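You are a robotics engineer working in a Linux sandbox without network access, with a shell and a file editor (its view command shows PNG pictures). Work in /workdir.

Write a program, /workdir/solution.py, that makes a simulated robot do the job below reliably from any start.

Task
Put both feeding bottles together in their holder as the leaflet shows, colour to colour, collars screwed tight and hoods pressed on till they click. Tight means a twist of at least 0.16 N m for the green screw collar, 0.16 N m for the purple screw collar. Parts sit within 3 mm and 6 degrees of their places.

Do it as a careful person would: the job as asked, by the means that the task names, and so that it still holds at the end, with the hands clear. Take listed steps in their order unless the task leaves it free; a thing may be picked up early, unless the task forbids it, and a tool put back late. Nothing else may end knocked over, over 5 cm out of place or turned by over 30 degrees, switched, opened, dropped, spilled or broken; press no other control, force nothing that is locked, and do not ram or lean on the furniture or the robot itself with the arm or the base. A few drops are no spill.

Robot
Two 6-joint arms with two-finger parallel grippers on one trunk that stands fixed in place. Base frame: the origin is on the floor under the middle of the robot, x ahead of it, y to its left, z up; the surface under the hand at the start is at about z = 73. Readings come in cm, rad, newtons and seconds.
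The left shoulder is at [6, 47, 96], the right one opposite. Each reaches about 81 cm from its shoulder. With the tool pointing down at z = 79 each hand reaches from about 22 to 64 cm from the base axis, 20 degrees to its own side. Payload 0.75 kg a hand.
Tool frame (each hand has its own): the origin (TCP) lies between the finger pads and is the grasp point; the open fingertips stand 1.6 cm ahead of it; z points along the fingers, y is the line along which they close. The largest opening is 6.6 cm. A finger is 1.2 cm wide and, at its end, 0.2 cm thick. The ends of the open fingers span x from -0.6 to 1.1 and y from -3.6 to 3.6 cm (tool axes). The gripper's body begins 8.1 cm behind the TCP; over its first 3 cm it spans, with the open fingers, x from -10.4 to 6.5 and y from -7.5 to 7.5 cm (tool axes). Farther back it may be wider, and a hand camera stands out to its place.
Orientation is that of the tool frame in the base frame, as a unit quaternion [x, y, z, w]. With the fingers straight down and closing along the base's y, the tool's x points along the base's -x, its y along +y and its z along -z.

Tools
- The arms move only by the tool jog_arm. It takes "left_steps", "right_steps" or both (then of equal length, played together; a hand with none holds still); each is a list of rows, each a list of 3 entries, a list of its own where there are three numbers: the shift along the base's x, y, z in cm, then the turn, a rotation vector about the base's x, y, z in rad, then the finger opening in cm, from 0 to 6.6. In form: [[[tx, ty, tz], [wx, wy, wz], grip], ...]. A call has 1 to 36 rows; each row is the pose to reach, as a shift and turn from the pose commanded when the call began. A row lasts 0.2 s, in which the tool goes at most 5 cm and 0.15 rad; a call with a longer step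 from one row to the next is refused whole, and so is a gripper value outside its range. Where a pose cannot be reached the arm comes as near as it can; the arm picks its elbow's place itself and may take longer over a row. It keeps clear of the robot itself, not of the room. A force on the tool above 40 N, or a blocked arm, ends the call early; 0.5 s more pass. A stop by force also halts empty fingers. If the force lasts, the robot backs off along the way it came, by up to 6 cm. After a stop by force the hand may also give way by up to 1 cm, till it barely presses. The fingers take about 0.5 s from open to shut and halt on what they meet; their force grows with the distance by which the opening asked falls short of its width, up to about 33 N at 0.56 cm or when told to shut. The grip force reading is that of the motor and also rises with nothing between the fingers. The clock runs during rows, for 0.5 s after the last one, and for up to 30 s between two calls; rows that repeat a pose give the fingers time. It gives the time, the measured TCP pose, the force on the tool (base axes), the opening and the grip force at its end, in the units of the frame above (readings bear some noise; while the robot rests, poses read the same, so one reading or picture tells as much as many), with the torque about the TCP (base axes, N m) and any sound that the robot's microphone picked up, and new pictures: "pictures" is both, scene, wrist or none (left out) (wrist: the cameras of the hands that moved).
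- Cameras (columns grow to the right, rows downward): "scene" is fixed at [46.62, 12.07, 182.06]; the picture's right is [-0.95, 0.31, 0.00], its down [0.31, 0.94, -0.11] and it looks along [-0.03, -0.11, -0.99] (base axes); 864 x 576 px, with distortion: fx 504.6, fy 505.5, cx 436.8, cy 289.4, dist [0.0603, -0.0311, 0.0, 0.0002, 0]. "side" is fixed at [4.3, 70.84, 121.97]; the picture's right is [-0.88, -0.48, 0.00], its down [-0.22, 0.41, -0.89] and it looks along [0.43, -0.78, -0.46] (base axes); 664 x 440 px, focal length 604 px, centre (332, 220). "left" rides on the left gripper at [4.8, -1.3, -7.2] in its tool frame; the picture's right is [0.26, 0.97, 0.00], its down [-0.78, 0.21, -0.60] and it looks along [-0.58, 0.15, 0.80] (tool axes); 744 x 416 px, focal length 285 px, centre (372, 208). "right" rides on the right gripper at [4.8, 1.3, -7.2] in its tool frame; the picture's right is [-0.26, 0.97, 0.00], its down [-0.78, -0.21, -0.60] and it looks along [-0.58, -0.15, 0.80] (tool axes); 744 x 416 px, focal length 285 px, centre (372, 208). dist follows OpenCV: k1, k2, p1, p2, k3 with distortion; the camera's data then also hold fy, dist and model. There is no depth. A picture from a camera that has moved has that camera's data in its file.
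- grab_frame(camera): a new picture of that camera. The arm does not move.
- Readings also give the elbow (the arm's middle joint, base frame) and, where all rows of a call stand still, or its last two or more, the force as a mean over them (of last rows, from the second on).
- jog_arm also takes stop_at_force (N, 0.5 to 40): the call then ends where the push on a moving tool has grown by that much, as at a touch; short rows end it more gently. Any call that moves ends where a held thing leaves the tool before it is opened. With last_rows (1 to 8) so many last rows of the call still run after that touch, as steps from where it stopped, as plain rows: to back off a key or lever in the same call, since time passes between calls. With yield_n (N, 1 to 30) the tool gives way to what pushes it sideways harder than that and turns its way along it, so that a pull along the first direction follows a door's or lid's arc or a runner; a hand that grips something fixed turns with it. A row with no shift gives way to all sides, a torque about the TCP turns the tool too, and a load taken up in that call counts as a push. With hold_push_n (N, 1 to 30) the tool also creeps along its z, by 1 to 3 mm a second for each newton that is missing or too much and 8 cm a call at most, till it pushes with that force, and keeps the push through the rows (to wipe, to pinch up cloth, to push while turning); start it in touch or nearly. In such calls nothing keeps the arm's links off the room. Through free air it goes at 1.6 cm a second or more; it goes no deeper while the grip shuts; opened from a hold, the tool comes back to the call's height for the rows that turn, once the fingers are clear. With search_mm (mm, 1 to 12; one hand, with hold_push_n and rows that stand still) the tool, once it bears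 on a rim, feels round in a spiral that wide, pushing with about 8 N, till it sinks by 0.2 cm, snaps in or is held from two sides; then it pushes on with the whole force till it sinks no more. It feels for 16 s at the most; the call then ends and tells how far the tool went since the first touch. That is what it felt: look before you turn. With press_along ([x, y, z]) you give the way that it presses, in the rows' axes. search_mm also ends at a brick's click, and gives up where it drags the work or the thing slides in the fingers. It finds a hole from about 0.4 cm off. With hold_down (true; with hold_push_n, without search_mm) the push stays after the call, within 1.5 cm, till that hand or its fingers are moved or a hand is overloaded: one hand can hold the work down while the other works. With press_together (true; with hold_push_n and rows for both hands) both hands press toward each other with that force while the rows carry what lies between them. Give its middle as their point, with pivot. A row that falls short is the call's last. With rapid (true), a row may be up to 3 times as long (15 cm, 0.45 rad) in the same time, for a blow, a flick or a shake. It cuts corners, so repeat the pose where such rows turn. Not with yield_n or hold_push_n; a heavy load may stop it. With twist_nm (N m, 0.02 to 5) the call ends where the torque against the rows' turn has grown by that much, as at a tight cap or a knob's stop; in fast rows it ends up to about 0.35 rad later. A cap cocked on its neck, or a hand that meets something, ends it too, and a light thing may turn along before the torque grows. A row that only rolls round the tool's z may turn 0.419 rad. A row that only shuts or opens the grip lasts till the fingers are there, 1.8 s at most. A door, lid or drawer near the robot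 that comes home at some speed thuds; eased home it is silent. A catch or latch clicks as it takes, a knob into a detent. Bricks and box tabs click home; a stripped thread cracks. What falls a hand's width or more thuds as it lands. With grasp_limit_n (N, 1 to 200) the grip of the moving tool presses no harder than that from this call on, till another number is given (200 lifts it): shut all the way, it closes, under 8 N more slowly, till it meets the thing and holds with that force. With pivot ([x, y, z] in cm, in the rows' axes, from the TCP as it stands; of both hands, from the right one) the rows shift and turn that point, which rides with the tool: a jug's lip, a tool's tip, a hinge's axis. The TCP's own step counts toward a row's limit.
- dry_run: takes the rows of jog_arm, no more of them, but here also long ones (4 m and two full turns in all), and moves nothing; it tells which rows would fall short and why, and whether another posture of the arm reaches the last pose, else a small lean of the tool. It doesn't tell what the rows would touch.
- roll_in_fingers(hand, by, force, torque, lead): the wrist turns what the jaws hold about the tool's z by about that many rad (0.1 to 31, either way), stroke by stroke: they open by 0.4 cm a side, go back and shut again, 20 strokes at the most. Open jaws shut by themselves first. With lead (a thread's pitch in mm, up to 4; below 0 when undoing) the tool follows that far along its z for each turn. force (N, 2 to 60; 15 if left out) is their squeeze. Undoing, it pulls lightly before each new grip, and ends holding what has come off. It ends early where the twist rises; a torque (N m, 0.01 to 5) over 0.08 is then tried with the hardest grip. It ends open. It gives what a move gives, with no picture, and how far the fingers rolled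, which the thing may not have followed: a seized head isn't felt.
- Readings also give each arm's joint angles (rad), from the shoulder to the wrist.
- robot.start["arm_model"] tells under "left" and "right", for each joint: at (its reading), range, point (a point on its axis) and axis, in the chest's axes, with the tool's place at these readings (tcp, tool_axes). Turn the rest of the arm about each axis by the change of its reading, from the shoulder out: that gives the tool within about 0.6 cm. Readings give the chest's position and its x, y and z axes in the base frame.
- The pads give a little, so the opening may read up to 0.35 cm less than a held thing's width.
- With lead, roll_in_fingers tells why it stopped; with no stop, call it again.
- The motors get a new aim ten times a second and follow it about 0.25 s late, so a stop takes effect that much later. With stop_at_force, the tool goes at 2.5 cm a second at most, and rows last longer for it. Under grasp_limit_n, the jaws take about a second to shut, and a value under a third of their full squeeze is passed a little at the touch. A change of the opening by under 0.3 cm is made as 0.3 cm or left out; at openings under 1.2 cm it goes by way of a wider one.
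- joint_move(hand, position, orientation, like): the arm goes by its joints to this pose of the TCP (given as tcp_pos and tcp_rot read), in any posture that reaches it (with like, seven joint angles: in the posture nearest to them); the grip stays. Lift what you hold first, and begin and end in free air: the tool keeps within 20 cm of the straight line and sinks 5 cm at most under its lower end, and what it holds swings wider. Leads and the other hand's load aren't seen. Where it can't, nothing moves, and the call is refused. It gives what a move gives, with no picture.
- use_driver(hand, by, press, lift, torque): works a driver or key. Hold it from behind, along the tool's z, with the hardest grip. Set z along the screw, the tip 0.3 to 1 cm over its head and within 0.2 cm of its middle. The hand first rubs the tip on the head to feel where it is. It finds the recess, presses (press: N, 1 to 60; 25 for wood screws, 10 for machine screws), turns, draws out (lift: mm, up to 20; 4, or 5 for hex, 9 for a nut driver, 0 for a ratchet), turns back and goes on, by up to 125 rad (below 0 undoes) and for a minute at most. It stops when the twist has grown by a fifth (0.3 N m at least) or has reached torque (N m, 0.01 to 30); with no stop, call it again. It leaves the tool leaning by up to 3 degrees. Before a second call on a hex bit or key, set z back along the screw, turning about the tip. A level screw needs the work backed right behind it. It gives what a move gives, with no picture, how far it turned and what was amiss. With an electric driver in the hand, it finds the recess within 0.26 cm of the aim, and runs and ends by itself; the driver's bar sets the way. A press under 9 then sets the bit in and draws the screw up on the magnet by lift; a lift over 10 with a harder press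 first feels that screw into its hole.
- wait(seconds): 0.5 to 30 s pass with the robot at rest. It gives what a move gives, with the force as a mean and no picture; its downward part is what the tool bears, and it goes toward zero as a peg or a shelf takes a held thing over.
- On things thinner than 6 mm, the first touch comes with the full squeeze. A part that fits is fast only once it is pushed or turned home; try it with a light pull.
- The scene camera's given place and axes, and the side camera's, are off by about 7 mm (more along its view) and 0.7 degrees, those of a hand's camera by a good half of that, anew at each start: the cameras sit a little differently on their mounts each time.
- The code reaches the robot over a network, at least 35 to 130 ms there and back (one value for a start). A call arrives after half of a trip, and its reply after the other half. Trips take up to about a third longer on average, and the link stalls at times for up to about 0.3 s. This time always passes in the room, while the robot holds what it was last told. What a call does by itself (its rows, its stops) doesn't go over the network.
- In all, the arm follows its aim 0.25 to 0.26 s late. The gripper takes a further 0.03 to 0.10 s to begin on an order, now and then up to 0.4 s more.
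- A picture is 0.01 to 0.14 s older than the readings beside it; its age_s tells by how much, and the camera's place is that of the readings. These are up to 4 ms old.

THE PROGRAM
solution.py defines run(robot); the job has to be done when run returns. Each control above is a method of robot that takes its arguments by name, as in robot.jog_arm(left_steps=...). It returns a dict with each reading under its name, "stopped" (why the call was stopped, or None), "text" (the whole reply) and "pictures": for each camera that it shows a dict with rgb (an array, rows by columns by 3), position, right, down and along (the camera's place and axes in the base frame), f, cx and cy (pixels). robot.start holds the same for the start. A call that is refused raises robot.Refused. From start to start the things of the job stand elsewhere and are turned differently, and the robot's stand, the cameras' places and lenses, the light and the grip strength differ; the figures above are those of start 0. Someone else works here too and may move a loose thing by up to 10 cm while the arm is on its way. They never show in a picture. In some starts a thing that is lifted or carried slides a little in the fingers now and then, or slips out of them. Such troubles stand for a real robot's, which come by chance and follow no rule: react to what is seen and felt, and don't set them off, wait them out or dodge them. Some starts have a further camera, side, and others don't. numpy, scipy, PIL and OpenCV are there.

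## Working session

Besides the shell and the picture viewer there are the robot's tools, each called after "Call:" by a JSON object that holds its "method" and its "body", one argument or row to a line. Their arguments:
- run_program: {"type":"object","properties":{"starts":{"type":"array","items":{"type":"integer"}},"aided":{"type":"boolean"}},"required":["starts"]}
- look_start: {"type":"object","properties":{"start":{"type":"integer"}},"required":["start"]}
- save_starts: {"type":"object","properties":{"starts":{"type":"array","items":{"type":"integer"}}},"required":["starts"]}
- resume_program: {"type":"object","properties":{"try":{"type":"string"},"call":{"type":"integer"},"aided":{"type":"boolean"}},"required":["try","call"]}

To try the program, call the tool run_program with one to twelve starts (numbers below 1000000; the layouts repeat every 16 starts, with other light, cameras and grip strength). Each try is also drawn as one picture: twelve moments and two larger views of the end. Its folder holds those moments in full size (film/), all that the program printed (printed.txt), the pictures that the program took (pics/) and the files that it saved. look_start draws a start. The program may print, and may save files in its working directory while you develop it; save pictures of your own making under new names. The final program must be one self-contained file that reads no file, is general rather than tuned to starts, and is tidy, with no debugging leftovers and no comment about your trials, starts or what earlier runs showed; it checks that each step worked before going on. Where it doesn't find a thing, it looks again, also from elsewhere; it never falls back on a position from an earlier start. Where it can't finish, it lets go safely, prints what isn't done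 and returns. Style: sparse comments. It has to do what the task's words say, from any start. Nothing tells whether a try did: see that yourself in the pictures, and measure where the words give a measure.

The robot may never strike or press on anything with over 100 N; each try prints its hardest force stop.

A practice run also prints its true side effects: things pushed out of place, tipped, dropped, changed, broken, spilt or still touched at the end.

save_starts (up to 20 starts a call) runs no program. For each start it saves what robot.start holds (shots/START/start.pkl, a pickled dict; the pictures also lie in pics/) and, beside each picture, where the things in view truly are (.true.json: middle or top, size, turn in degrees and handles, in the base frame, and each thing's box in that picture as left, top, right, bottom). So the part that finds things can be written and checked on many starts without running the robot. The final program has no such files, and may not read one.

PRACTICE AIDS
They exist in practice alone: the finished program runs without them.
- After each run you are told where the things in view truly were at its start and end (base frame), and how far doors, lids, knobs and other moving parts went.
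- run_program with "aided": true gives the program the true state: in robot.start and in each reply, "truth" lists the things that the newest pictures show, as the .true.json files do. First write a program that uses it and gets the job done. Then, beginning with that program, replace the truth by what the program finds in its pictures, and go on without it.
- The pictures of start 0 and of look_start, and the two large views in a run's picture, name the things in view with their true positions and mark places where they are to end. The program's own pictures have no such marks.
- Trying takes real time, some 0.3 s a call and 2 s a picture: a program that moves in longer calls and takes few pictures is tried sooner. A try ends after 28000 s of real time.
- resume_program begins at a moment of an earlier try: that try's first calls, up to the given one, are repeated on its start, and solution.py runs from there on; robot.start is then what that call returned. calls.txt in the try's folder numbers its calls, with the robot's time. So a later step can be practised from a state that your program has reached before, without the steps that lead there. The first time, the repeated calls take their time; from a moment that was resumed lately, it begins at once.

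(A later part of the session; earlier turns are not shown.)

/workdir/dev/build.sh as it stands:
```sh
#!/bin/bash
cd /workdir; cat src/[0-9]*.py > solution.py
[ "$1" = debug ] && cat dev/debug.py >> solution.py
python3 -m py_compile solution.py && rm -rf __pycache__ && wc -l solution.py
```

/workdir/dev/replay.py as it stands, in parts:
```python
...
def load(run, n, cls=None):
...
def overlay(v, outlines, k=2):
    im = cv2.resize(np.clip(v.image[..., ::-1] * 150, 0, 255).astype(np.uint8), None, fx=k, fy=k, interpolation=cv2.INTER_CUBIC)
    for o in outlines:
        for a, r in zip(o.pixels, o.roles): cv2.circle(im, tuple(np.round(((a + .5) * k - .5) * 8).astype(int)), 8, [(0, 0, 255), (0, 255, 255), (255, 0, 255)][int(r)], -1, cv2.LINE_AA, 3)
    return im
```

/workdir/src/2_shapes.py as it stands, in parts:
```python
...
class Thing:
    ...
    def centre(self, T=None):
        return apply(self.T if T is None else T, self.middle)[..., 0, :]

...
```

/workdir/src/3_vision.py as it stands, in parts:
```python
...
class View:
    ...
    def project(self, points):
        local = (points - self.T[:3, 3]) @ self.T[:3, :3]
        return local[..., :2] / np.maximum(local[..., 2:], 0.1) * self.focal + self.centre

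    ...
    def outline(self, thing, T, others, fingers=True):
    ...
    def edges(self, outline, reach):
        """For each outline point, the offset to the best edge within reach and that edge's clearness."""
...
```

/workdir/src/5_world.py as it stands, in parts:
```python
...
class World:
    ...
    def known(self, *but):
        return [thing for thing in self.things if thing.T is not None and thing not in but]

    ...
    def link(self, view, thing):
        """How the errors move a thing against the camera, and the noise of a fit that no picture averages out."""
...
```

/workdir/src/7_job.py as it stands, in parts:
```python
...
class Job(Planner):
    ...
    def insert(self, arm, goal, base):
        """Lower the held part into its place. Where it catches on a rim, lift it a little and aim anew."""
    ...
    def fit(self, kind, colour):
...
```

View /workdir/runs/038_start1009/film.png

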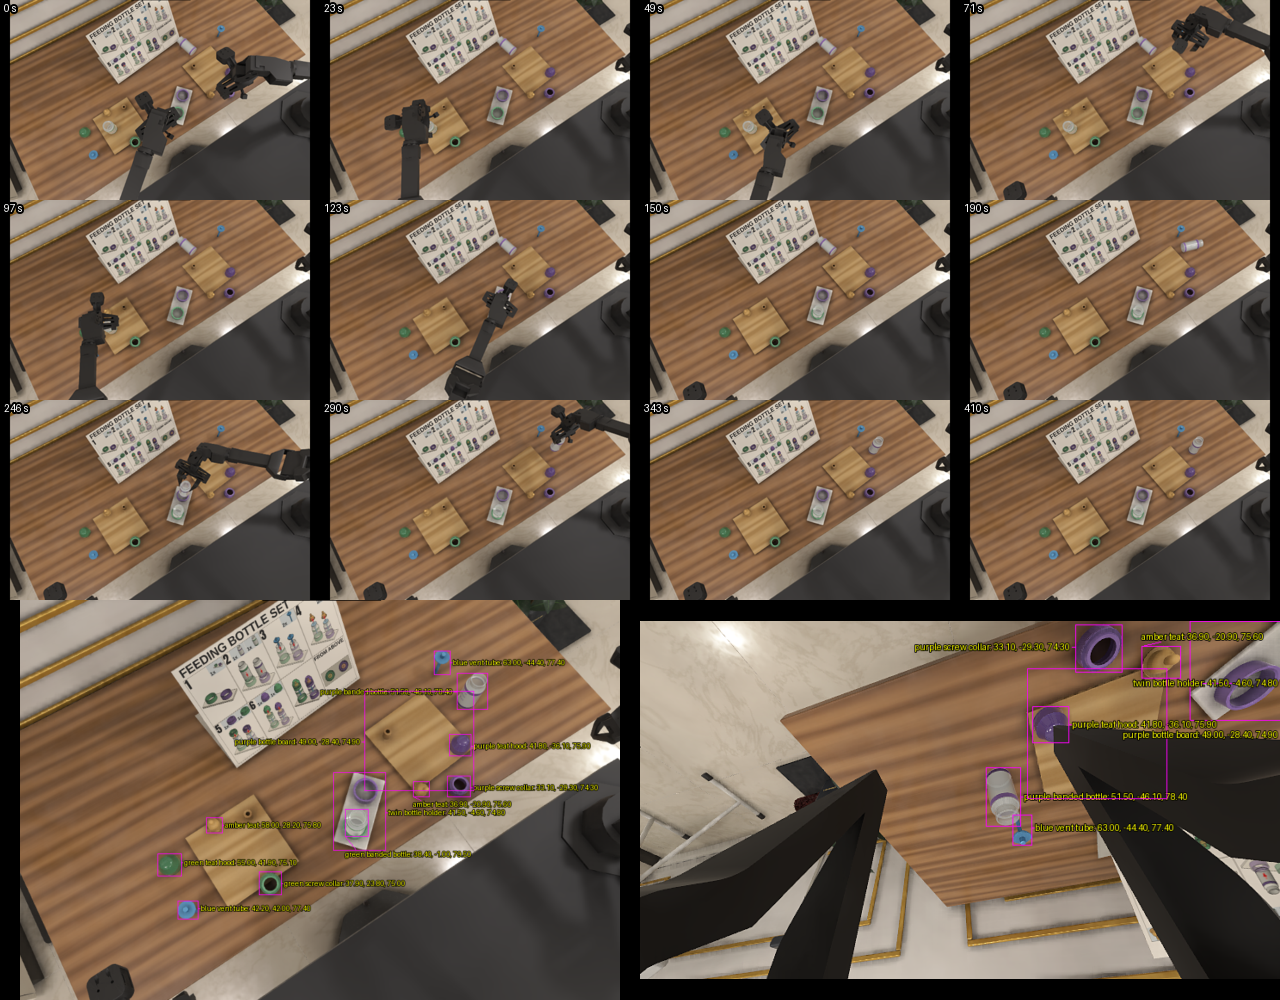

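View /workdir/runs/038_start1011/film.png

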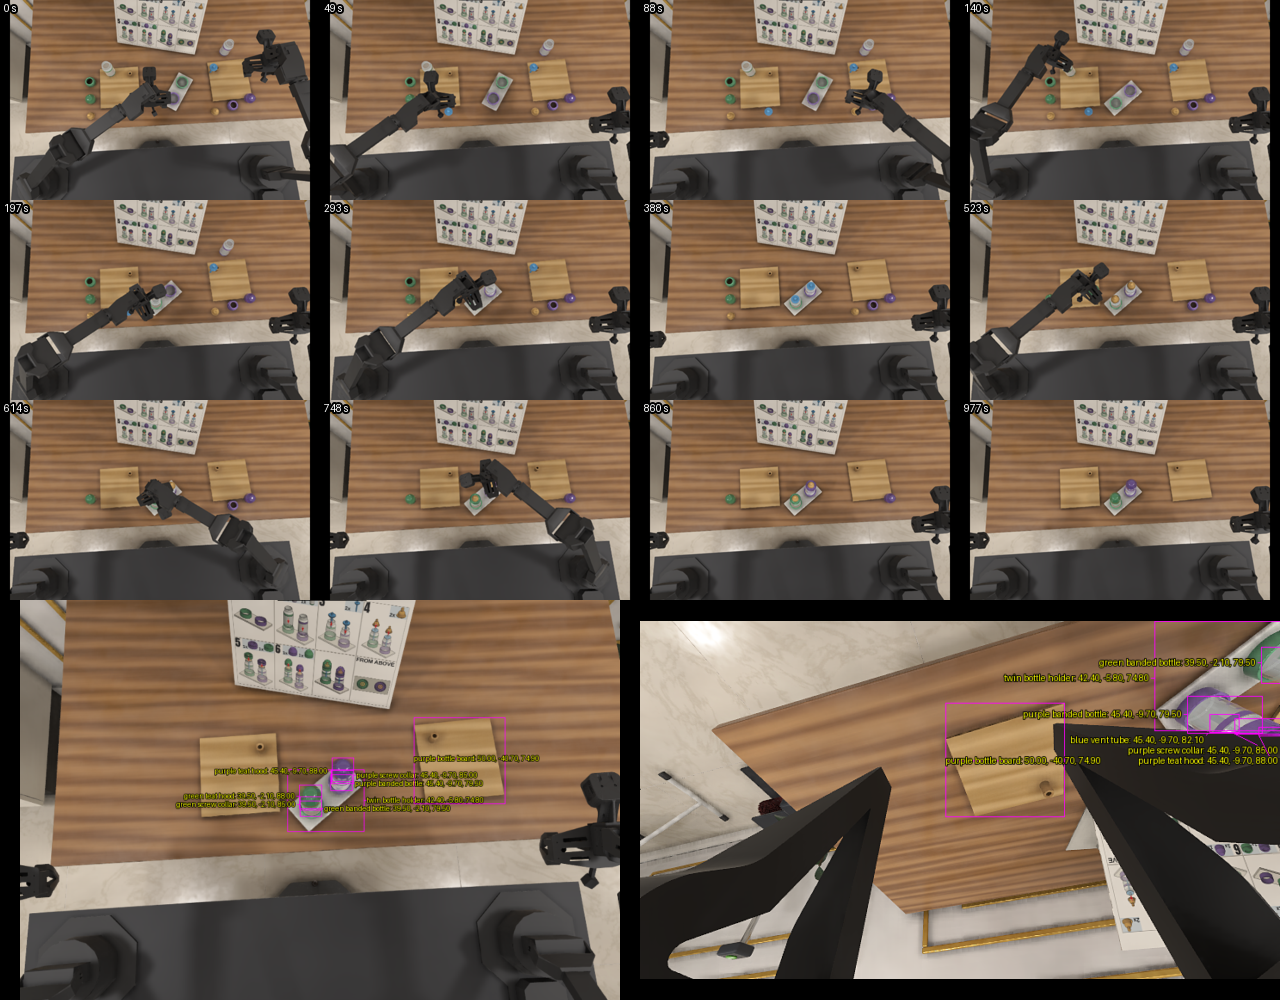

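```bash
cd /workdir && cat dev/sheet.py dev/crop.py dev/replay.py dev/debug.py; ls runs/038_start1009/pics | grep png | tr '\n' ' '
```

```text
import sys, cv2, numpy as np
def sheet(files, out, cols=2, scale=1.0):
    ims=[]
    for f in files:
        im=cv2.imread(f) if isinstance(f,str) else f
        im=cv2.resize(im,None,fx=scale,fy=scale,interpolation=cv2.INTER_AREA if scale<1 else cv2.INTER_CUBIC)
        if isinstance(f,str): cv2.putText(im,f.split('/')[-1],(4,14),0,0.5,(0,255,255),1)
        ims.append(im)
    h=max(i.shape[0] for i in ims); w=max(i.shape[1] for i in ims)
    rows=(len(ims)+cols-1)//cols
    W=np.zeros((rows*h,cols*w,3),np.uint8)
    for k,im in enumerate(ims):
        W[(k//cols)*h:(k//cols)*h+im.shape[0],(k%cols)*w:(k%cols)*w+im.shape[1]]=im
    cv2.imwrite(out,W)
if __name__=='__main__':
    sheet(sys.argv[4:],sys.argv[1],int(sys.argv[2]),float(sys.argv[3]))
import sys, cv2, numpy as np
out, cols, box, scale, *fs = sys.argv[1:]; x0, y0, x1, y1 = map(int, box.split(',')); cols = int(cols); ims = []
for f in fs:
    im = cv2.resize(cv2.imread(f)[y0:y1, x0:x1], None, fx=float(scale), fy=float(scale), interpolation=cv2.INTER_AREA)
    cv2.putText(im, f.split('/')[1][4:] + ' ' + f[-7:-4], (2, 14), 0, .5, (0, 255, 255), 1); ims.append(im)
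ims += [ims[0] * 0] * (-len(ims) % cols)
cv2.imwrite(out, np.vstack([np.hstack(ims[i:i + cols]) for i in range(0, len(ims), cols)]))
import glob, pickle, json, sys
exec(''.join(open(f).read() for f in sorted(glob.glob('/workdir/src/[0-9]*.py'))))
np.set_printoptions(precision=2, suppress=True, linewidth=200)
class Stub:
    start = pickle.load(open('/workdir/shots/0/start.pkl', 'rb'))
_cache = {}
def snaps(run):
    if run not in _cache:
        _cache.clear(); _cache[run] = pickle.load(open(glob.glob(f'/workdir/runs/{run}*/snaps.pkl')[0] if '_' not in run else f'/workdir/runs/{run}/snaps.pkl', 'rb'))
    return _cache[run]
def load(run, n, cls=None):
    s = n if isinstance(n, dict) else next(s for s in snaps(run) if s['n'] == n)
    w = (cls or Job)(Stub); by = {t.slot.start: t for t in w.things}; w.things = []
    for slot, T, pieces in s['things']:
        t = by[slot]; t.T = T; t.pieces = [Piece(SHAPES[k], c, o) for k, c, o in pieces]; w.things.append(t)
    for a, d in zip(w.arms, s['arms']):
        a.q = a.anchor = a.command = d['q']; a.errors, a.mount, a.width = d['errors'], d['mount'], d['width']; a.opening = a.width; a.held = by.get(d['held'])
        if a.held: a.grip = GRIPS[a.held.kind][0]
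    names = {None: None, 'left': w.arms[0], 'right': w.arms[1]}
    w.P, w.scene_errors, w.table = s['P'].copy(), s['scene'], s['table']; w.balances = {names[k]: list(v) for k, v in s['balances'].items()}
    w.mounted = [by[k] for k in s.get('mounted', [])]
    pic = {**s['picture'], 'rgb': cv2.imdecode(s['picture']['rgb'], 1)}; arm = names[s['arm']]
    v = View(pic, w.balances[arm], False); v.arm, v.given = arm, v.T; w.aim(v); w.truth = s['truth']; w.pic = pic
    if arm: arm.view = v
    return w, v
def overlay(v, outlines, k=2):
    im = cv2.resize(np.clip(v.image[..., ::-1] * 150, 0, 255).astype(np.uint8), None, fx=k, fy=k, interpolation=cv2.INTER_CUBIC)
    for o in outlines:
        for a, r in zip(o.pixels, o.roles): cv2.circle(im, tuple(np.round(((a + .5) * k - .5) * 8).astype(int)), 8, [(0, 0, 255), (0, 255, 255), (255, 0, 255)][int(r)], -1, cv2.LINE_AA, 3)
    return im


# ---- debugging harness (not part of the final program)
import pickle, time, traceback, functools
LOGF = open('log.txt', 'w'); STATE = dict(n=0, depth=0, truth={}, job=None, view=None, snaps=[], time=0, pic=0)
np.set_printoptions(precision=2, suppress=True, linewidth=200)
def say(*a): print(f"{STATE['n']:3d} " + ' ' * STATE['depth'], *a, file=LOGF, flush=True)
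class Proxy:
    def __init__(s, r): s.r = r; s.start = r.start; s.Refused = r.Refused
    def __getattr__(s, name):
        f = getattr(s.r, name)
        def call(**k):
            r = f(**k); STATE['n'] += 1; STATE['time'] = r.get('time', STATE['time'])
            if r.get('truth'): STATE['truth'] = r['truth']
            if r.get('stopped'): say('STOPPED', r['stopped'], r.get('left_moment'), r.get('right_moment'))
            for l in r['text'].splitlines():
                if l.startswith('heard'): say('HEARD', l)
            return r
        return call
def nm(x):
    if isinstance(x, Thing): return x.colour[0] + x.kind[:3]
    if isinstance(x, Arm): return x.name[0].upper()
    if isinstance(x, Plan): return f'plan({x.cost:.1f} {nm(x.arm)} tip{x.grip.tip} lean{np.degrees(tilt_of(x.grasp @ pose(turn(1, np.pi)))):.0f} goal{x.goal[:3, 3]} tilt{np.degrees(tilt_of(x.goal)):.0f})'
    if isinstance(x, (str, bool, int, np.bool_)) or x is None: return str(x)
    if isinstance(x, float): return f'{x:.2f}'
    if isinstance(x, tuple): return '(' + ' '.join(nm(y) for y in x) + ')'
    return ''
def trace(cls, name, enter=False, after=None):
    f = getattr(cls, name)
    @functools.wraps(f)
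    def g(self, *a, **k):
        head = name + ' ' + ' '.join(filter(None, map(nm, ([self] if cls is Arm else []) + list(a))))
        if enter: say('>', head); STATE['depth'] += 1
        try: r = f(self, *a, **k)
        except Trouble as e:
            if enter: say('TROUBLE', e)
            raise
        finally:
            if enter: STATE['depth'] -= 1
        if not enter or after or r is not None: say('<' if enter else '', head, '=', nm(r) if r is not None else '', after(self, *a, **k) if after else '')
        return r
    setattr(cls, name, g)
KEY = {'holder': 'holder', 'bottle': 'banded', 'vent': 'vent', 'teat': 'amber', 'collar': 'collar', 'hood': 'hood'}
def true_of(t):
    c = [x for x in STATE['truth'] if KEY.get(t.kind, '#') in x['name'] and (t.colour not in SETS or t.colour in x['name'])]
    if not c or t.T is None: return ''
    m = apply(t.T, Z * (t.pieces[0].shape.high / 2 if t.kind in RESTS else 1.75))[0]
    x = min(c, key=lambda x: norm(np.array(x['centre']) - m))
    return f"true {x['centre']} {x['tilt']} err {(m - x['centre']) * 10}"
_fit = View.fit
def fit_(self, thing, *a, **k):
    r = _fit(self, thing, *a, **k); thing.last = r; return r
View.fit = fit_
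def insp(w, view, t, roam=True):
    f = t.last; sd = np.sqrt(np.diag(w.P)[t.slot])
    return (f'{f.score:.2f}/{f.share:.2f} tw{f.twist[:3] * 10}' if f else '') + f' at {t.T[:3, 3]} tilt {np.degrees(tilt_of(t.T)):.1f} ' + true_of(t)
_observe = World.observe
def observe_(self, view, but=()):
    r = _observe(self, view, but)
    say(f"pic{STATE['pic']}", nm(view.arm), ' '.join(f"{nm(t)}{'' if ok else '!'}{t.last.score * 100:.0f}" for t, ok in r.items() if ok is not None))
    return r
World.observe = observe_
_adopt = World.adopt
def adopt_(self, view, t, fits, mark):
    old = t.T; r = _adopt(self, view, t, fits, mark)
    if r and old is not None: say('ADOPT', nm(t), f'mark {mark:.2f}', difference(t.T, old) * [1, 1, 1, 57, 57, 57])
    return r
World.adopt = adopt_
def dump_view():
    v = STATE['view']
    if v is not None:
        im = cv2.resize(np.clip(v.image[..., ::-1] * 150, 0, 255).astype(np.uint8), None, fx=2, fy=2, interpolation=cv2.INTER_CUBIC)
        for t, o in v.drawn:
            for a, k in zip(o.pixels, o.roles): cv2.circle(im, tuple(np.round(((a + .5) * 2 - .5) * 8).astype(int)), 8, [(0, 0, 255), (0, 255, 255), (255, 0, 255)][int(k)], -1, cv2.LINE_AA, 3)
        cv2.imwrite(f"v{v.number:03d}.jpg", im, [1, 85]); STATE['view'] = None
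_open = World.open
def open_(self, picture, arm):
    dump_view(); v = _open(self, picture, arm); STATE['pic'] = v.number = STATE['n']; v.drawn = []; STATE['view'] = v
    index = {id(s): k for k, s in SHAPES.items()}
    STATE['snaps'].append(dict(n=STATE['n'], picture={**picture, 'rgb': cv2.imencode('.png', picture['rgb'])[1]}, arm=arm and arm.name, mounted=[t.slot.start for t in self.mounted], P=self.P.astype(np.float64).copy(),
        arms=[dict(q=a.q, errors=a.errors, mount=a.mount, width=a.width, held=a.held and a.held.slot.start) for a in self.arms], scene=self.scene_errors, truth=STATE['truth'],
        balances={(k and k.name): list(b) for k, b in self.balances.items()}, table=self.table,
        things=[(t.slot.start, t.T, [(index[id(p.shape)], p.colour, p.offset) for p in t.pieces]) for t in self.things]))
    return v
World.open = open_
def drawn(f):
    def g(self, *a, **k):
        r = f(self, *a, **k); v = STATE['view']
        if v is not None: v.drawn = [(t, v.outline(t, t.T, self.known(t))) for t in self.known()]
        return r
    return g
Job.look = drawn(Job.look); Job.overview = drawn(Job.overview)
def moved(arm, T, *a, **k): return f'miss {difference(arm.tool(), T) * [10, 10, 10, 57, 57, 57]} F{arm.force[2]:.0f}'
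def state(arm, *a, **k): return f'w{arm.width} at {arm.tool()[:3, 3]} F{arm.force} M{arm.moment} q5 {arm.q[5]:.2f} lag {(arm.command - arm.q)[5] * 1e3:.0f}'
trace(World, 'inspect', after=insp); trace(World, 'check_bands', after=lambda w, v: f'{w.bands:.1f}'); trace(Planner, 'plan'); trace(Job, 'misfit')
trace(Arm, 'move', after=moved); trace(Arm, 'settle', after=moved)
trace(Job, 'travel', after=lambda j, arm, q: f'{arm.tool()[:3, 3]} q{arm.q} miss {(arm.q - q) * 1e3}')
for n in ('jaws', 'press', 'roll'): trace(Arm, n, after=state)
for n in 'survey find pick hover insert lay sink let_go seated set_holder screw snap place press_home arrived set_down recover over make_room'.split():
    if hasattr(Job, n): trace(Job, n, enter=True)
SENDS = []
_send = Arm.send
def send_(self, commands, **k):
    q0, c0 = self.q, self.command
    try: _send(self, commands, **k)
    finally: SENDS.append(dict(n=STATE['n'], arm=self.name, q0=q0, c0=c0, commands=np.array(commands), q=self.q, c=self.command, held=self.held and self.held.kind, play=self.play.copy(), force=self.force, moment=self.moment, width=self.width, errors=self.errors, jaws=bool(k)))
Arm.send = send_
_run = run
def run(robot):
    t0 = time.process_time()
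    try: _run(Proxy(robot))
    except Exception:
        say(traceback.format_exc(-2)); print(traceback.format_exc()[-90:])
    finally:
        pickle.dump(SENDS, open('sends.pkl', 'wb')); dump_view(); pickle.dump(STATE['snaps'], open('snaps.pkl', 'wb')); say('END cpu', time.process_time() - t0, 'robot time', STATE['time'])
000_left.png 000_right.png 000_scene.png 000_side.png 006_scene.png 009_left.png 012_left.png 015_left.png 017_left.png 020_left.png 023_left.png 026_left.png 030_right.png 033_right.png 036_right.png 038_right.png 041_right.png 044_right.png 047_right.png 049_scene.png 051_left.png 058_left.png 068_left.png 070_left.png 073_left.png 078_left.png 094_left.png 097_left.png 099_left.png 102_scene.png 104_right.png 106_right.png 109_right.png 115_right.png 118_right.png 125_scene.png 127_right.png 130_right.png 133_right.png 137_right.png 141_right.png 143_right.png 146_right.png 151_right.png 153_right.png 156_right.png 161_right.png 163_right.png 168_right.png 173_right.png 180_scene.png 182_right.png 185_right.png 193_right.png 195_right.png 197_right.png 201_right.png 206_right.png 208_right.png 211_right.png 215_right.png 217_right.png 223_right.png 227_right.png 234_scene.png 236_right.png 238_right.png 242_right.png 247_right.png 250_right.png 252_right.png 255_right.png 259_right.png 261_right.png 264_right.png 269_right.png 271_right.png 273_right.png 277_right.png 
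```

```bash
cd /workdir && P=runs/038_start1009/pics; python3 dev/sheet.py /tmp/a.png 3 0.7 $P/{133,137,141,143,146,151,153,156,161,163,197,206}_right.png
```

```text
(no output)
```

View /tmp/a.png

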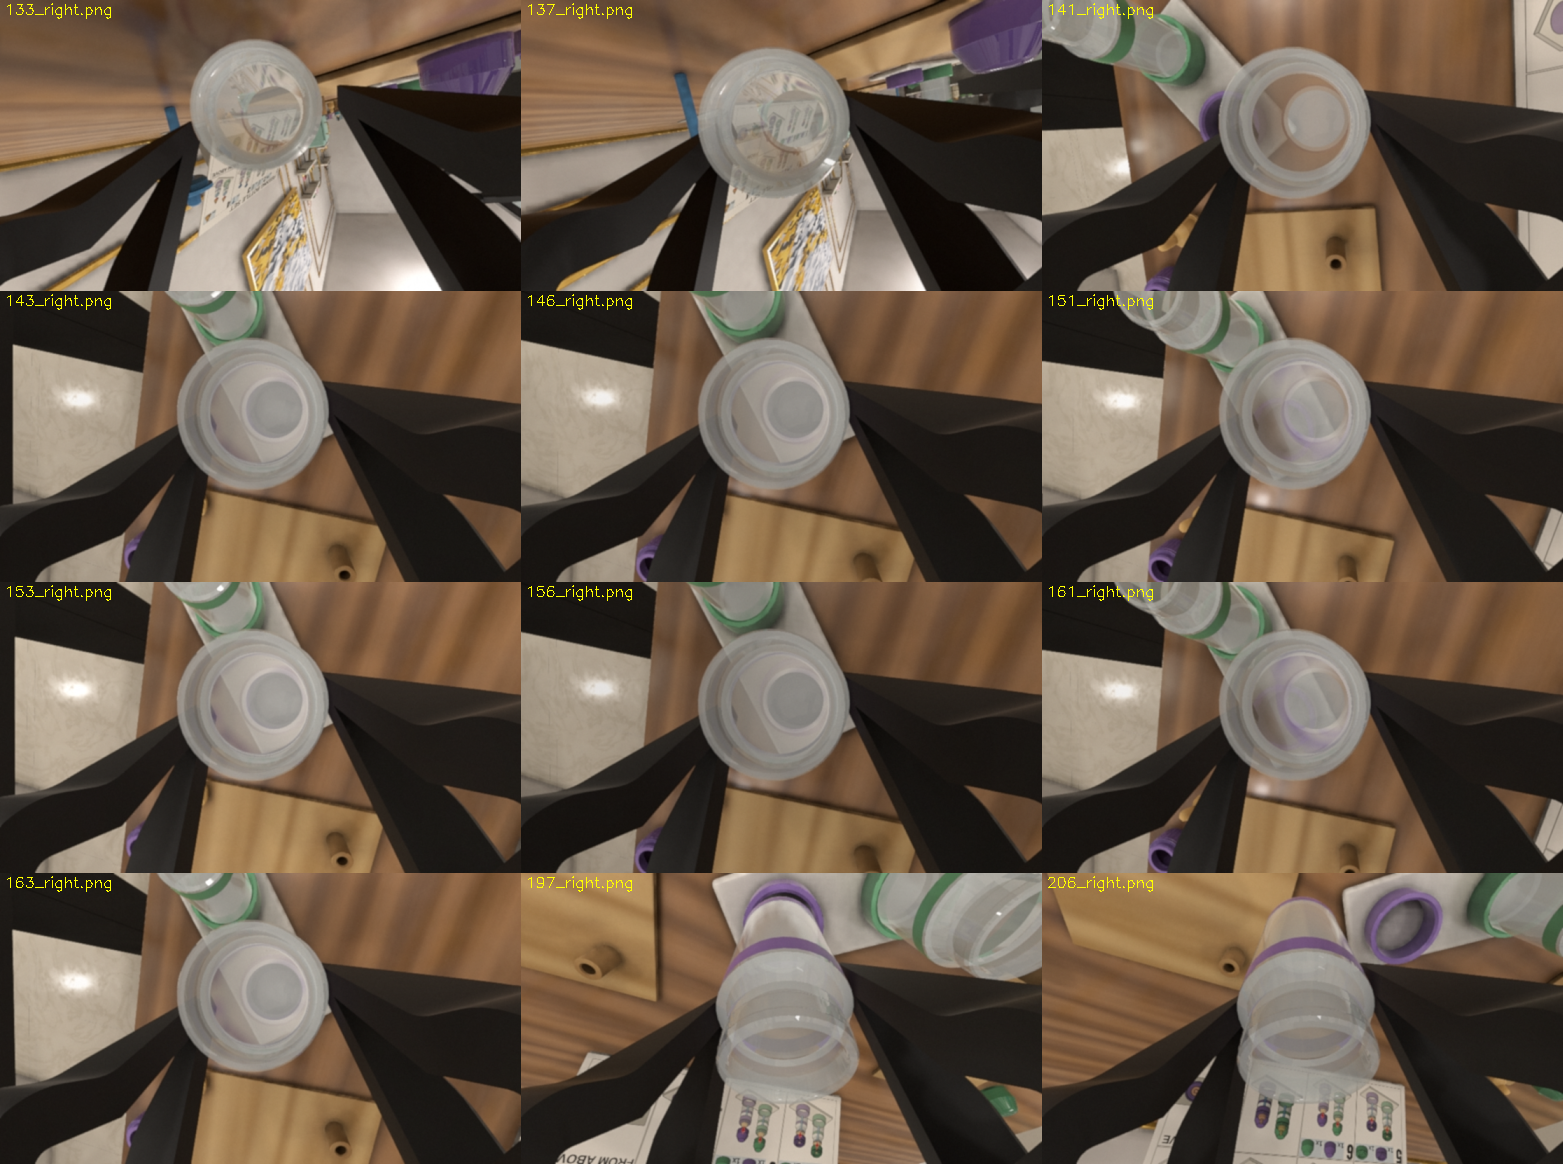

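```bash
cd /workdir && dev/build.sh debug
```

```text
1772 solution.py
```

Call:
{"method": "run_program", "body": {
  "starts": [1009],
  "aided": true
}}

```text
start 1009: the program ran to its end; ended at 1129 s after 711 calls; force stops 0; side effects: none; picture: runs/039_start1009/film.png
truly, at the start (base frame, cm): twin bottle holder middle [41.4, -4.6, 74.8], turned -50.0 degrees; green banded bottle middle [49.3, 30.1, 79.2], turned -50.0 degrees; blue vent tube middle [42.2, 42.0, 77.4], turned 108.0 degrees; amber teat middle [58.0, 28.2, 75.8], turned -7.0 degrees; purple banded bottle middle [66.7, -25.8, 75.5], turned 101.0 degrees; blue vent tube middle [63.0, -44.4, 77.4], turned 100.0 degrees; amber teat middle [36.9, -20.9, 75.6], turned -91.0 degrees; green screw collar middle [37.9, 23.8, 75.0], turned -17.0 degrees; green teat hood middle [55.0, 41.9, 75.1], turned 128.0 degrees; purple screw collar middle [33.1, -29.3, 74.3], turned 165.0 degrees; purple teat hood middle [41.8, -36.1, 75.9], turned 125.0 degrees; green bottle board middle [48.9, 25.5, 74.9], turned -88.0 degrees; purple bottle board middle [49.0, -28.4, 74.9], turned -85.0 degrees
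truly, at the end (base frame, cm): twin bottle holder middle [41.4, -4.6, 74.8], turned -50.0 degrees; green banded bottle middle [38.3, -0.9, 79.5], turned -105.0 degrees; blue vent tube middle [38.2, -0.9, 82.1], turned 34.0 degrees; amber teat middle [38.2, -0.9, 87.2], turned -80.0 degrees; purple banded bottle middle [44.5, -8.2, 79.5], turned -122.0 degrees; blue vent tube middle [44.6, -8.1, 82.1], turned 135.0 degrees; amber teat middle [44.6, -8.2, 87.2], turned 176.0 degrees; green screw collar middle [38.3, -0.9, 85.0], turned -93.0 degrees; green teat hood middle [38.3, -0.9, 88.0], turned 78.0 degrees; purple screw collar middle [44.5, -8.2, 85.0], turned -113.0 degrees; purple teat hood middle [44.5, -8.2, 88.0], turned 145.0 degrees; purple bottle board middle [49.0, -28.4, 74.9], turned -85.0 degrees
```

```bash
cd /workdir && cp dev/solution_038.py solution.py; python3 dev/sum.py 039; grep -n "pbot" runs/039_start1009/log.txt | grep -v "pic[0-9]" | cut -c1-220 | head -90
```

```text
== 039_start1009 screwed [532, 541] snaps 2 domes 1 
  131 !purple bottle is not seen over its place | 167 > set_down R | 191 !purple bottle is not seen over its place | 213 > set_down R | 711 END cpu 123.27843511100001 robot time 1128.7 
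117: 86   > arrived pbot purple
118: 86     misfit pbot = (28.37 -4.00 1.56) 
119: 86   < arrived pbot purple = False 
122: 88   > pick pbot whol
125: 90     inspect pbot True = True 0.73/1.00 tw[-0.41 -0.12  1.15] at [ 61.98 -26.69  75.48] tilt 89.6 true [66.7, -25.8, 75.5] 90 err [5.67 1.96 0.26]
126: 90     plan pbot whol = plan(16.4 R tip4.6 lean115 goal[ 55.67 -40.86  75.5 ] tilt90) 
129: 92     inspect pbot True = True 0.62/0.85 tw[-1.81 -0.1   0.59] at [ 61.95 -26.68  75.49] tilt 89.6 true [66.7, -25.8, 75.5] 90 err [5.44 2.1  0.28]
130: 92     misfit pbot = (28.36 -3.99 1.56) 
131: 92     plan pbot whol = plan(16.3 R tip4.6 lean115 goal[ 55.67 -40.86  75.5 ] tilt90) 
135: 94     inspect pbot False = True 0.62/0.81 tw[-1.21 -0.28  0.66] at [ 61.92 -26.66  75.51] tilt 89.8 true [66.7, -25.8, 75.5] 90 err [5.13 2.18 0.36]
142:100     inspect pbot False = True 0.43/0.75 tw[ 0.42 -1.08  0.01] at [ 61.45 -26.81  77.2 ] tilt 90.8 true [66.3, -26.0, 77.1] 91 err [4.51 2.38 0.22]
143:100   < pick pbot whol = plan(16.3 R tip4.6 lean115 goal[ 55.67 -40.86  75.5 ] tilt90) 
148:102     inspect pbot False = True 0.48/0.79 tw[0.18 0.68 0.24] at [ 55.82 -40.81  78.99] tilt 90.9 true [53.5, -46.1, 78.9] 90 err [6.38 1.59 0.04]
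159:109   > pick pbot whol
162:111     inspect pbot True = True 0.82/1.00 tw[ 0.87 -0.91 -1.56] at [ 55.91 -40.96  75.57] tilt 90.7 true [53.7, -46.2, 75.5] 90 err [5.58 0.99 0.04]
163:111     plan pbot whol = plan(2.6 R tip6.3 lean30 goal[44.91 -8.1  74.11] tilt0) 
166:113     inspect pbot True = True 0.34/1.00 tw[-0.03 -0.85  1.21] at [ 55.92 -40.97  75.67] tilt 90.8 true [53.7, -46.2, 75.5] 90 err [5.66 0.88 0.95]
167:113     misfit pbot = (39.15 -3.93 1.58) 
168:113     plan pbot whol = plan(2.3 R tip6.3 lean30 goal[44.91 -8.1  74.11] tilt0) 
172:116     inspect pbot False = True 0.38/0.98 tw[-0.12 -0.2   0.24] at [ 55.92 -40.98  75.7 ] tilt 90.9 true [53.7, -46.2, 75.5] 90 err [5.65 0.83 1.12]
179:121     inspect pbot False = False 0.30/0.92 tw[ 0.99 -0.16 -0.23] at [ 55.89 -41.02  78.74] tilt 91.0 true [53.7, -46.2, 78.5] 90 err [5.08 0.46 1.39]
180:121   < pick pbot whol = plan(2.3 R tip6.3 lean30 goal[44.91 -8.1  74.11] tilt0) 
186:124      inspect pbot False = True 0.53/0.91 tw[-0.58  1.33 -0.43] at [53.9  -7.86 78.8 ] tilt 1.3 true [53.5, -8.1, 84.3] 1 err [ 3.92  1.22 -0.98]
190:126     inspect pbot False = True 0.35/0.91 tw[-0.87  0.93  0.32] at [44.5  -8.09 77.94] tilt 1.5 true [44.3, -8.3, 83.4] 1 err [ 3.36  1.85 -0.66]
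195:131     inspect pbot False = False 0.28/0.91 tw[ 0.82 -1.31 -0.04] at [44.9  -8.42 76.81] tilt 0.3 true [44.6, -8.6, 82.3] 1 err [ 3.18  2.06 -0.87]
207:135      inspect pbot False = True 0.33/0.92 tw[ 0.4  -0.13 -0.21] at [48.1  -5.28 78.44] tilt 0.0 true [47.8, -5.5, 83.9] 1 err [ 2.98  2.23 -0.59]
211:137     inspect pbot False = True 0.37/0.93 tw[0.81 0.16 0.2 ] at [45.09 -8.22 78.7 ] tilt 0.6 true [44.6, -8.4, 84.2] 1 err [ 4.36  2.   -1.03]
216:139     inspect pbot False = False 0.32/0.93 tw[0.13 0.27 0.26] at [44.84 -8.12 76.74] tilt 0.3 true [44.4, -8.3, 82.3] 1 err [ 4.15  1.6  -1.65]
228:143      inspect pbot False = True 0.33/0.93 tw[-0.28 -0.26 -0.  ] at [47.77 -5.33 78.42] tilt 0.5 true [47.4, -5.5, 83.9] 1 err [ 3.79  2.12 -0.82]
232:145     inspect pbot False = True 0.35/0.92 tw[0.68 0.18 0.2 ] at [45.22 -7.93 78.7 ] tilt 0.7 true [44.8, -8.1, 84.2] 1 err [ 3.63  1.36 -0.97]
237:148     inspect pbot False = True 0.34/0.90 tw[-1.09  0.38  0.03] at [44.61 -8.11 76.69] tilt 1.4 true [44.4, -8.3, 82.2] 1 err [ 3.36  1.78 -1.11]
249:163     inspect pbot False = False 0.31/0.84 tw[0.3  0.36 0.48] at [44.8  -8.01 74.17] tilt 0.2 true [44.5, -8.2, 79.7] 1 err [ 3.16  1.8  -1.33]
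253:165     inspect pbot False = False 0.31/0.92 tw[1.13 0.16 0.23] at [44.82 -8.32 76.6 ] tilt 0.3 true [44.5, -8.5, 82.1] 1 err [ 3.47  1.87 -1.  ]
264:169      inspect pbot False = True 0.59/0.93 tw[ 0.41 -1.17 -0.23] at [ 52.2  -46.57  76.03] tilt 1.5 true [51.5, -46.5, 81.5] 2 err [ 6.32  0.52 -0.68]
274:173   > arrived pbot purple
275:173     misfit pbot = (38.53 -1.12 0.00) 
276:173   < arrived pbot purple = False 
279:175   > pick pbot whol
280:175     plan pbot whol = plan(0.8 R tip6.3 lean5 goal[44.9  -8.14 74.11] tilt0) 
283:177     inspect pbot True = True 0.49/1.00 tw[-0.03  0.23 -1.44] at [ 52.   -46.05  73.02] tilt 0.4 true [51.3, -46.1, 78.4] 0 err [6.64 0.52 0.17]
284:177     misfit pbot = (38.56 -1.11 0.01) 
285:177     plan pbot whol = plan(0.5 R tip6.3 lean5 goal[44.9  -8.14 74.11] tilt0) 
289:181     inspect pbot False = True 0.35/1.00 tw[-0.    0.04 -0.44] at [ 51.96 -46.05  73.  ] tilt 0.0 true [51.3, -46.1, 78.4] 0 err [ 6.61  0.52 -0.04]
296:185     inspect pbot False = True 0.37/0.93 tw[ 0.25 -0.23 -0.35] at [ 51.97 -45.96  76.04] tilt 0.4 true [51.3, -46.1, 81.5] 0 err [ 6.31  1.38 -0.57]
297:185   < pick pbot whol = plan(0.5 R tip6.3 lean5 goal[44.9  -8.14 74.11] tilt0) 
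303:187      inspect pbot False = False 0.29/0.94 tw[ 0.23  0.08 -0.16] at [ 44.63 -16.99  78.45] tilt 0.2 true [44.3, -17.1, 83.9] 0 err [ 3.48  1.25 -0.49]
307:189     inspect pbot False = False 0.25/0.94 tw[-0.02 -0.13 -0.17] at [44.76 -8.22 78.49] tilt 0.2 true [44.4, -8.3, 84.0] 0 err [ 3.52  0.7  -1.1 ]
312:191     inspect pbot False = False 0.28/0.93 tw[ 0.17 -0.29  0.08] at [44.89 -8.07 76.66] tilt 0.0 true [44.5, -8.2, 82.2] 0 err [ 3.88  1.3  -1.42]
324:195      inspect pbot False = False 0.26/0.92 tw[ 0.22 -0.1   0.4 ] at [ 47.95 -17.18  80.84] tilt 0.3 true [47.5, -17.3, 86.3] 0 err [ 4.22  1.36 -0.6 ]
328:197     inspect pbot False = False 0.29/0.93 tw[-0.08 -0.36  0.11] at [44.71 -8.12 78.46] tilt 0.0 true [44.4, -8.2, 83.9] 0 err [ 3.13  0.78 -0.36]
333:199     inspect pbot False = False 0.28/0.93 tw[ 0.21 -0.2  -0.09] at [44.91 -8.11 76.7 ] tilt 0.2 true [44.6, -8.2, 82.2] 0 err [ 3.28  0.8  -1.04]
345:203      inspect pbot False = False 0.29/0.91 tw[ 0.24 -0.09  0.21] at [ 47.92 -17.32  80.72] tilt 0.2 true [47.5, -17.5, 86.2] 0 err [ 4.07  1.74 -0.8 ]
349:205     inspect pbot False = False 0.31/0.93 tw[ 0.23 -0.46 -0.15] at [44.52 -8.06 78.46] tilt 0.2 true [44.2, -8.2, 83.9] 0 err [ 3.41  1.34 -0.38]
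354:211     inspect pbot False = False 0.27/0.93 tw[ 0.38 -0.35  0.02] at [44.66 -8.09 76.65] tilt 0.1 true [44.3, -8.2, 82.1] 0 err [ 3.62  1.2  -0.55]
365:215      inspect pbot False = True 0.39/0.94 tw[ 0.09 -0.13 -0.04] at [ 52.3  -46.12  76.2 ] tilt 0.6 true [51.7, -46.2, 81.6] 0 err [5.51 0.53 0.02]
375:219   > arrived pbot purple
376:219     misfit pbot = (38.47 -1.11 0.00) 
377:219   < arrived pbot purple = False 
381:221   > pick pbot whol
382:221     plan pbot whol = plan(0.8 R tip6.3 lean5 goal[44.86 -8.16 74.11] tilt0) 
385:223     inspect pbot True = True 0.49/1.00 tw[-0.14  0.33 -1.03] at [ 52.01 -45.98  73.02] tilt 0.3 true [51.4, -46.1, 78.4] 0 err [5.74 1.16 0.15]
386:223     misfit pbot = (38.49 -1.11 0.01) 
387:223     plan pbot whol = plan(0.5 R tip6.3 lean5 goal[44.86 -8.16 74.11] tilt0) 
391:230     inspect pbot False = True 0.37/1.00 tw[-0.08  0.16 -0.23] at [ 51.97 -45.97  73.  ] tilt 0.0 true [51.4, -46.1, 78.4] 0 err [ 5.7   1.25 -0.02]
398:234     inspect pbot False = True 0.36/0.95 tw[ 0.51 -0.93  0.  ] at [ 52.07 -46.05  76.03] tilt 0.4 true [51.4, -46.2, 81.5] 0 err [ 6.38  1.3  -0.65]
399:234   < pick pbot whol = plan(0.5 R tip6.3 lean5 goal[44.86 -8.16 74.11] tilt0) 
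405:236      inspect pbot False = False 0.31/0.95 tw[ 0.19  0.16 -0.27] at [ 53.61 -17.16  80.38] tilt 0.2 true [53.2, -17.3, 85.8] 0 err [ 4.28  1.36 -0.24]
409:238     inspect pbot False = True 0.35/0.94 tw[ 0.48 -0.08 -0.2 ] at [44.72 -8.3  78.32] tilt 0.8 true [44.4, -8.3, 83.8] 1 err [ 3.54  0.75 -0.85]
414:241     inspect pbot False = True 0.33/0.93 tw[-0.06  0.01 -0.04] at [44.85 -8.12 76.69] tilt 0.4 true [44.5, -8.2, 82.2] 1 err [ 3.43  0.46 -1.08]
426:248     inspect pbot False = True 0.47/0.78 tw[-0.11 -0.11  0.13] at [44.91 -8.14 74.16] tilt 0.3 true [44.5, -8.2, 79.6] 0 err [ 4.12  0.91 -0.38]
427:248     misfit pbot = (0.06 0.05 0.00) 
431:250   > seated R pbot purple
434:251     inspect pbot False = True 0.49/0.90 tw[-0.06  0.83 -1.79] at [44.91 -8.05 74.06] tilt 0.1 true [44.5, -8.2, 79.5] 0 err [ 4.01  1.52 -0.4 ]
438:253     inspect pbot False = True 0.49/0.74 tw[-0.13  0.32 -0.43] at [44.92 -8.05 74.05] tilt 0.3 true [44.5, -8.2, 79.5] 0 err [ 3.93  1.57 -0.46]
439:253     misfit pbot = (0.11 -0.07 0.00) 
440:253     misfit pbot = (0.09 -0.01 0.00) 
441:253   < seated R pbot purple = True 
512:288   > pick bven pbot
513:288     plan bven pbot = plan(1.0 R tip7.8 lean10 goal[44.88 -8.05 77.7 ] tilt0) 
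518:290     plan bven pbot = plan(0.5 R tip7.8 lean10 goal[44.88 -8.05 77.7 ] tilt0) 
523:292     plan bven pbot = plan(0.5 R tip7.8 lean10 goal[44.88 -8.05 77.7 ] tilt0) 
535:302   < pick bven pbot = plan(0.5 R tip7.8 lean10 goal[44.88 -8.05 77.7 ] tilt0) 
536:302   > insert R pbot
537:302    > hover R pbot
540:304      inspect pbot False = True 0.48/0.75 tw[ 0.28  0.44 -0.91] at [44.87 -8.05 74.1 ] tilt 0.0 true [44.5, -8.2, 79.5] 0 err [ 3.69  1.48 -0.01]
544:306     inspect pbot False = True 0.46/0.60 tw[ 0.01 -0.04  0.42] at [44.87 -8.05 74.1 ] tilt 0.0 true [44.5, -8.2, 79.5] 0 err [3.65 1.47 0.  ]
549:308     inspect pbot False = True 0.46/0.57 tw[-0.28 -0.21  0.72] at [44.86 -8.06 74.1 ] tilt 0.0 true [44.5, -8.2, 79.5] 0 err [3.6  1.43 0.02]
558:320     inspect pbot False = True 0.44/0.63 tw[-1.35 -0.99  2.86] at [44.85 -8.07 74.11] tilt 0.0 true [44.4, -8.2, 79.5] 0 err [4.46 1.27 0.09]
566:323     inspect pbot False = True 0.48/0.63 tw[-1.72 -1.39  6.42] at [44.84 -8.08 74.12] tilt 0.0 true [44.4, -8.3, 79.5] 0 err [4.41 2.17 0.16]
570:325     inspect pbot False = True 0.51/0.66 tw[-2.95 -2.38  7.25] at [44.84 -8.09 74.12] tilt 0.0 true [44.4, -8.3, 79.5] 0 err [4.39 2.13 0.23]
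```

```bash
cd /workdir && cat > /tmp/t1.py <<'E'
import sys; sys.path.insert(0,'dev')
from replay import *
ims=[]
for n in (131,191,211):
    w,v=load('039',n); b=w.parts['bottle','purple']; arm=v.arm
    print(n,'balance',np.median(w.balances[arm],0), len(w.balances[arm]))
    G,noise=w.link(v,b); f=v.fit(b,b.T,G@w.P@G.T+noise,w.known(b))
    o=v.outline(b,f.T,w.known(b)); off,clear=v.edges(o,2)
    for r in range(3):
        m=o.roles==r
        if m.any(): print(' role',r,m.sum(),'clear',clear[m].mean().round(2),'|off|',abs(off[m]).mean().round(2))
    print(' score',f.score)
    im=overlay(v,[],1)
    for a,c in zip(o.pixels,clear): cv2.circle(im,tuple(np.round(a).astype(int)),1,(0,int(255*c),int(255*(1-c))),-1)
    ims.append(np.hstack([im[:,150:600],cv2.cvtColor(np.uint8(v.maps['white']*255),8)[:,150:600],cv2.cvtColor(np.uint8(np.clip(v.light,0,1)*255),8)[:,150:600]]))
    p=v.project(b.centre()[None]); x,y=p[0].astype(int); print(' light in bottle',v.light[y-20:y+20,x-20:x+20].mean())
cv2.imwrite('/tmp/a.png',np.vstack(ims))
E
python3 /tmp/t1.py
```

```text
131 balance [  0.3   -0.33 125.3 ] 13
 role 0 54 clear 0.34 |off| 1.0
 role 1 132 clear 0.36 |off| 0.96
 score 0.30278421187567633
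 light in bottle 1.2138332
191 balance [  0.3   -0.33 126.25] 15
 role 0 141 clear 0.31 |off| 1.34
 role 1 62 clear 0.26 |off| 1.19
 role 2 56 clear 0.62 |off| 0.67
 score 0.29271703453783454
 light in bottle 1.2988882
211 balance [  0.3   -0.33 126.25] 15
 role 0 142 clear 0.32 |off| 1.3
 role 1 62 clear 0.23 |off| 1.14
 role 2 56 clear 0.38 |off| 0.83
 score 0.2636759034780849
 light in bottle 1.2991627
```

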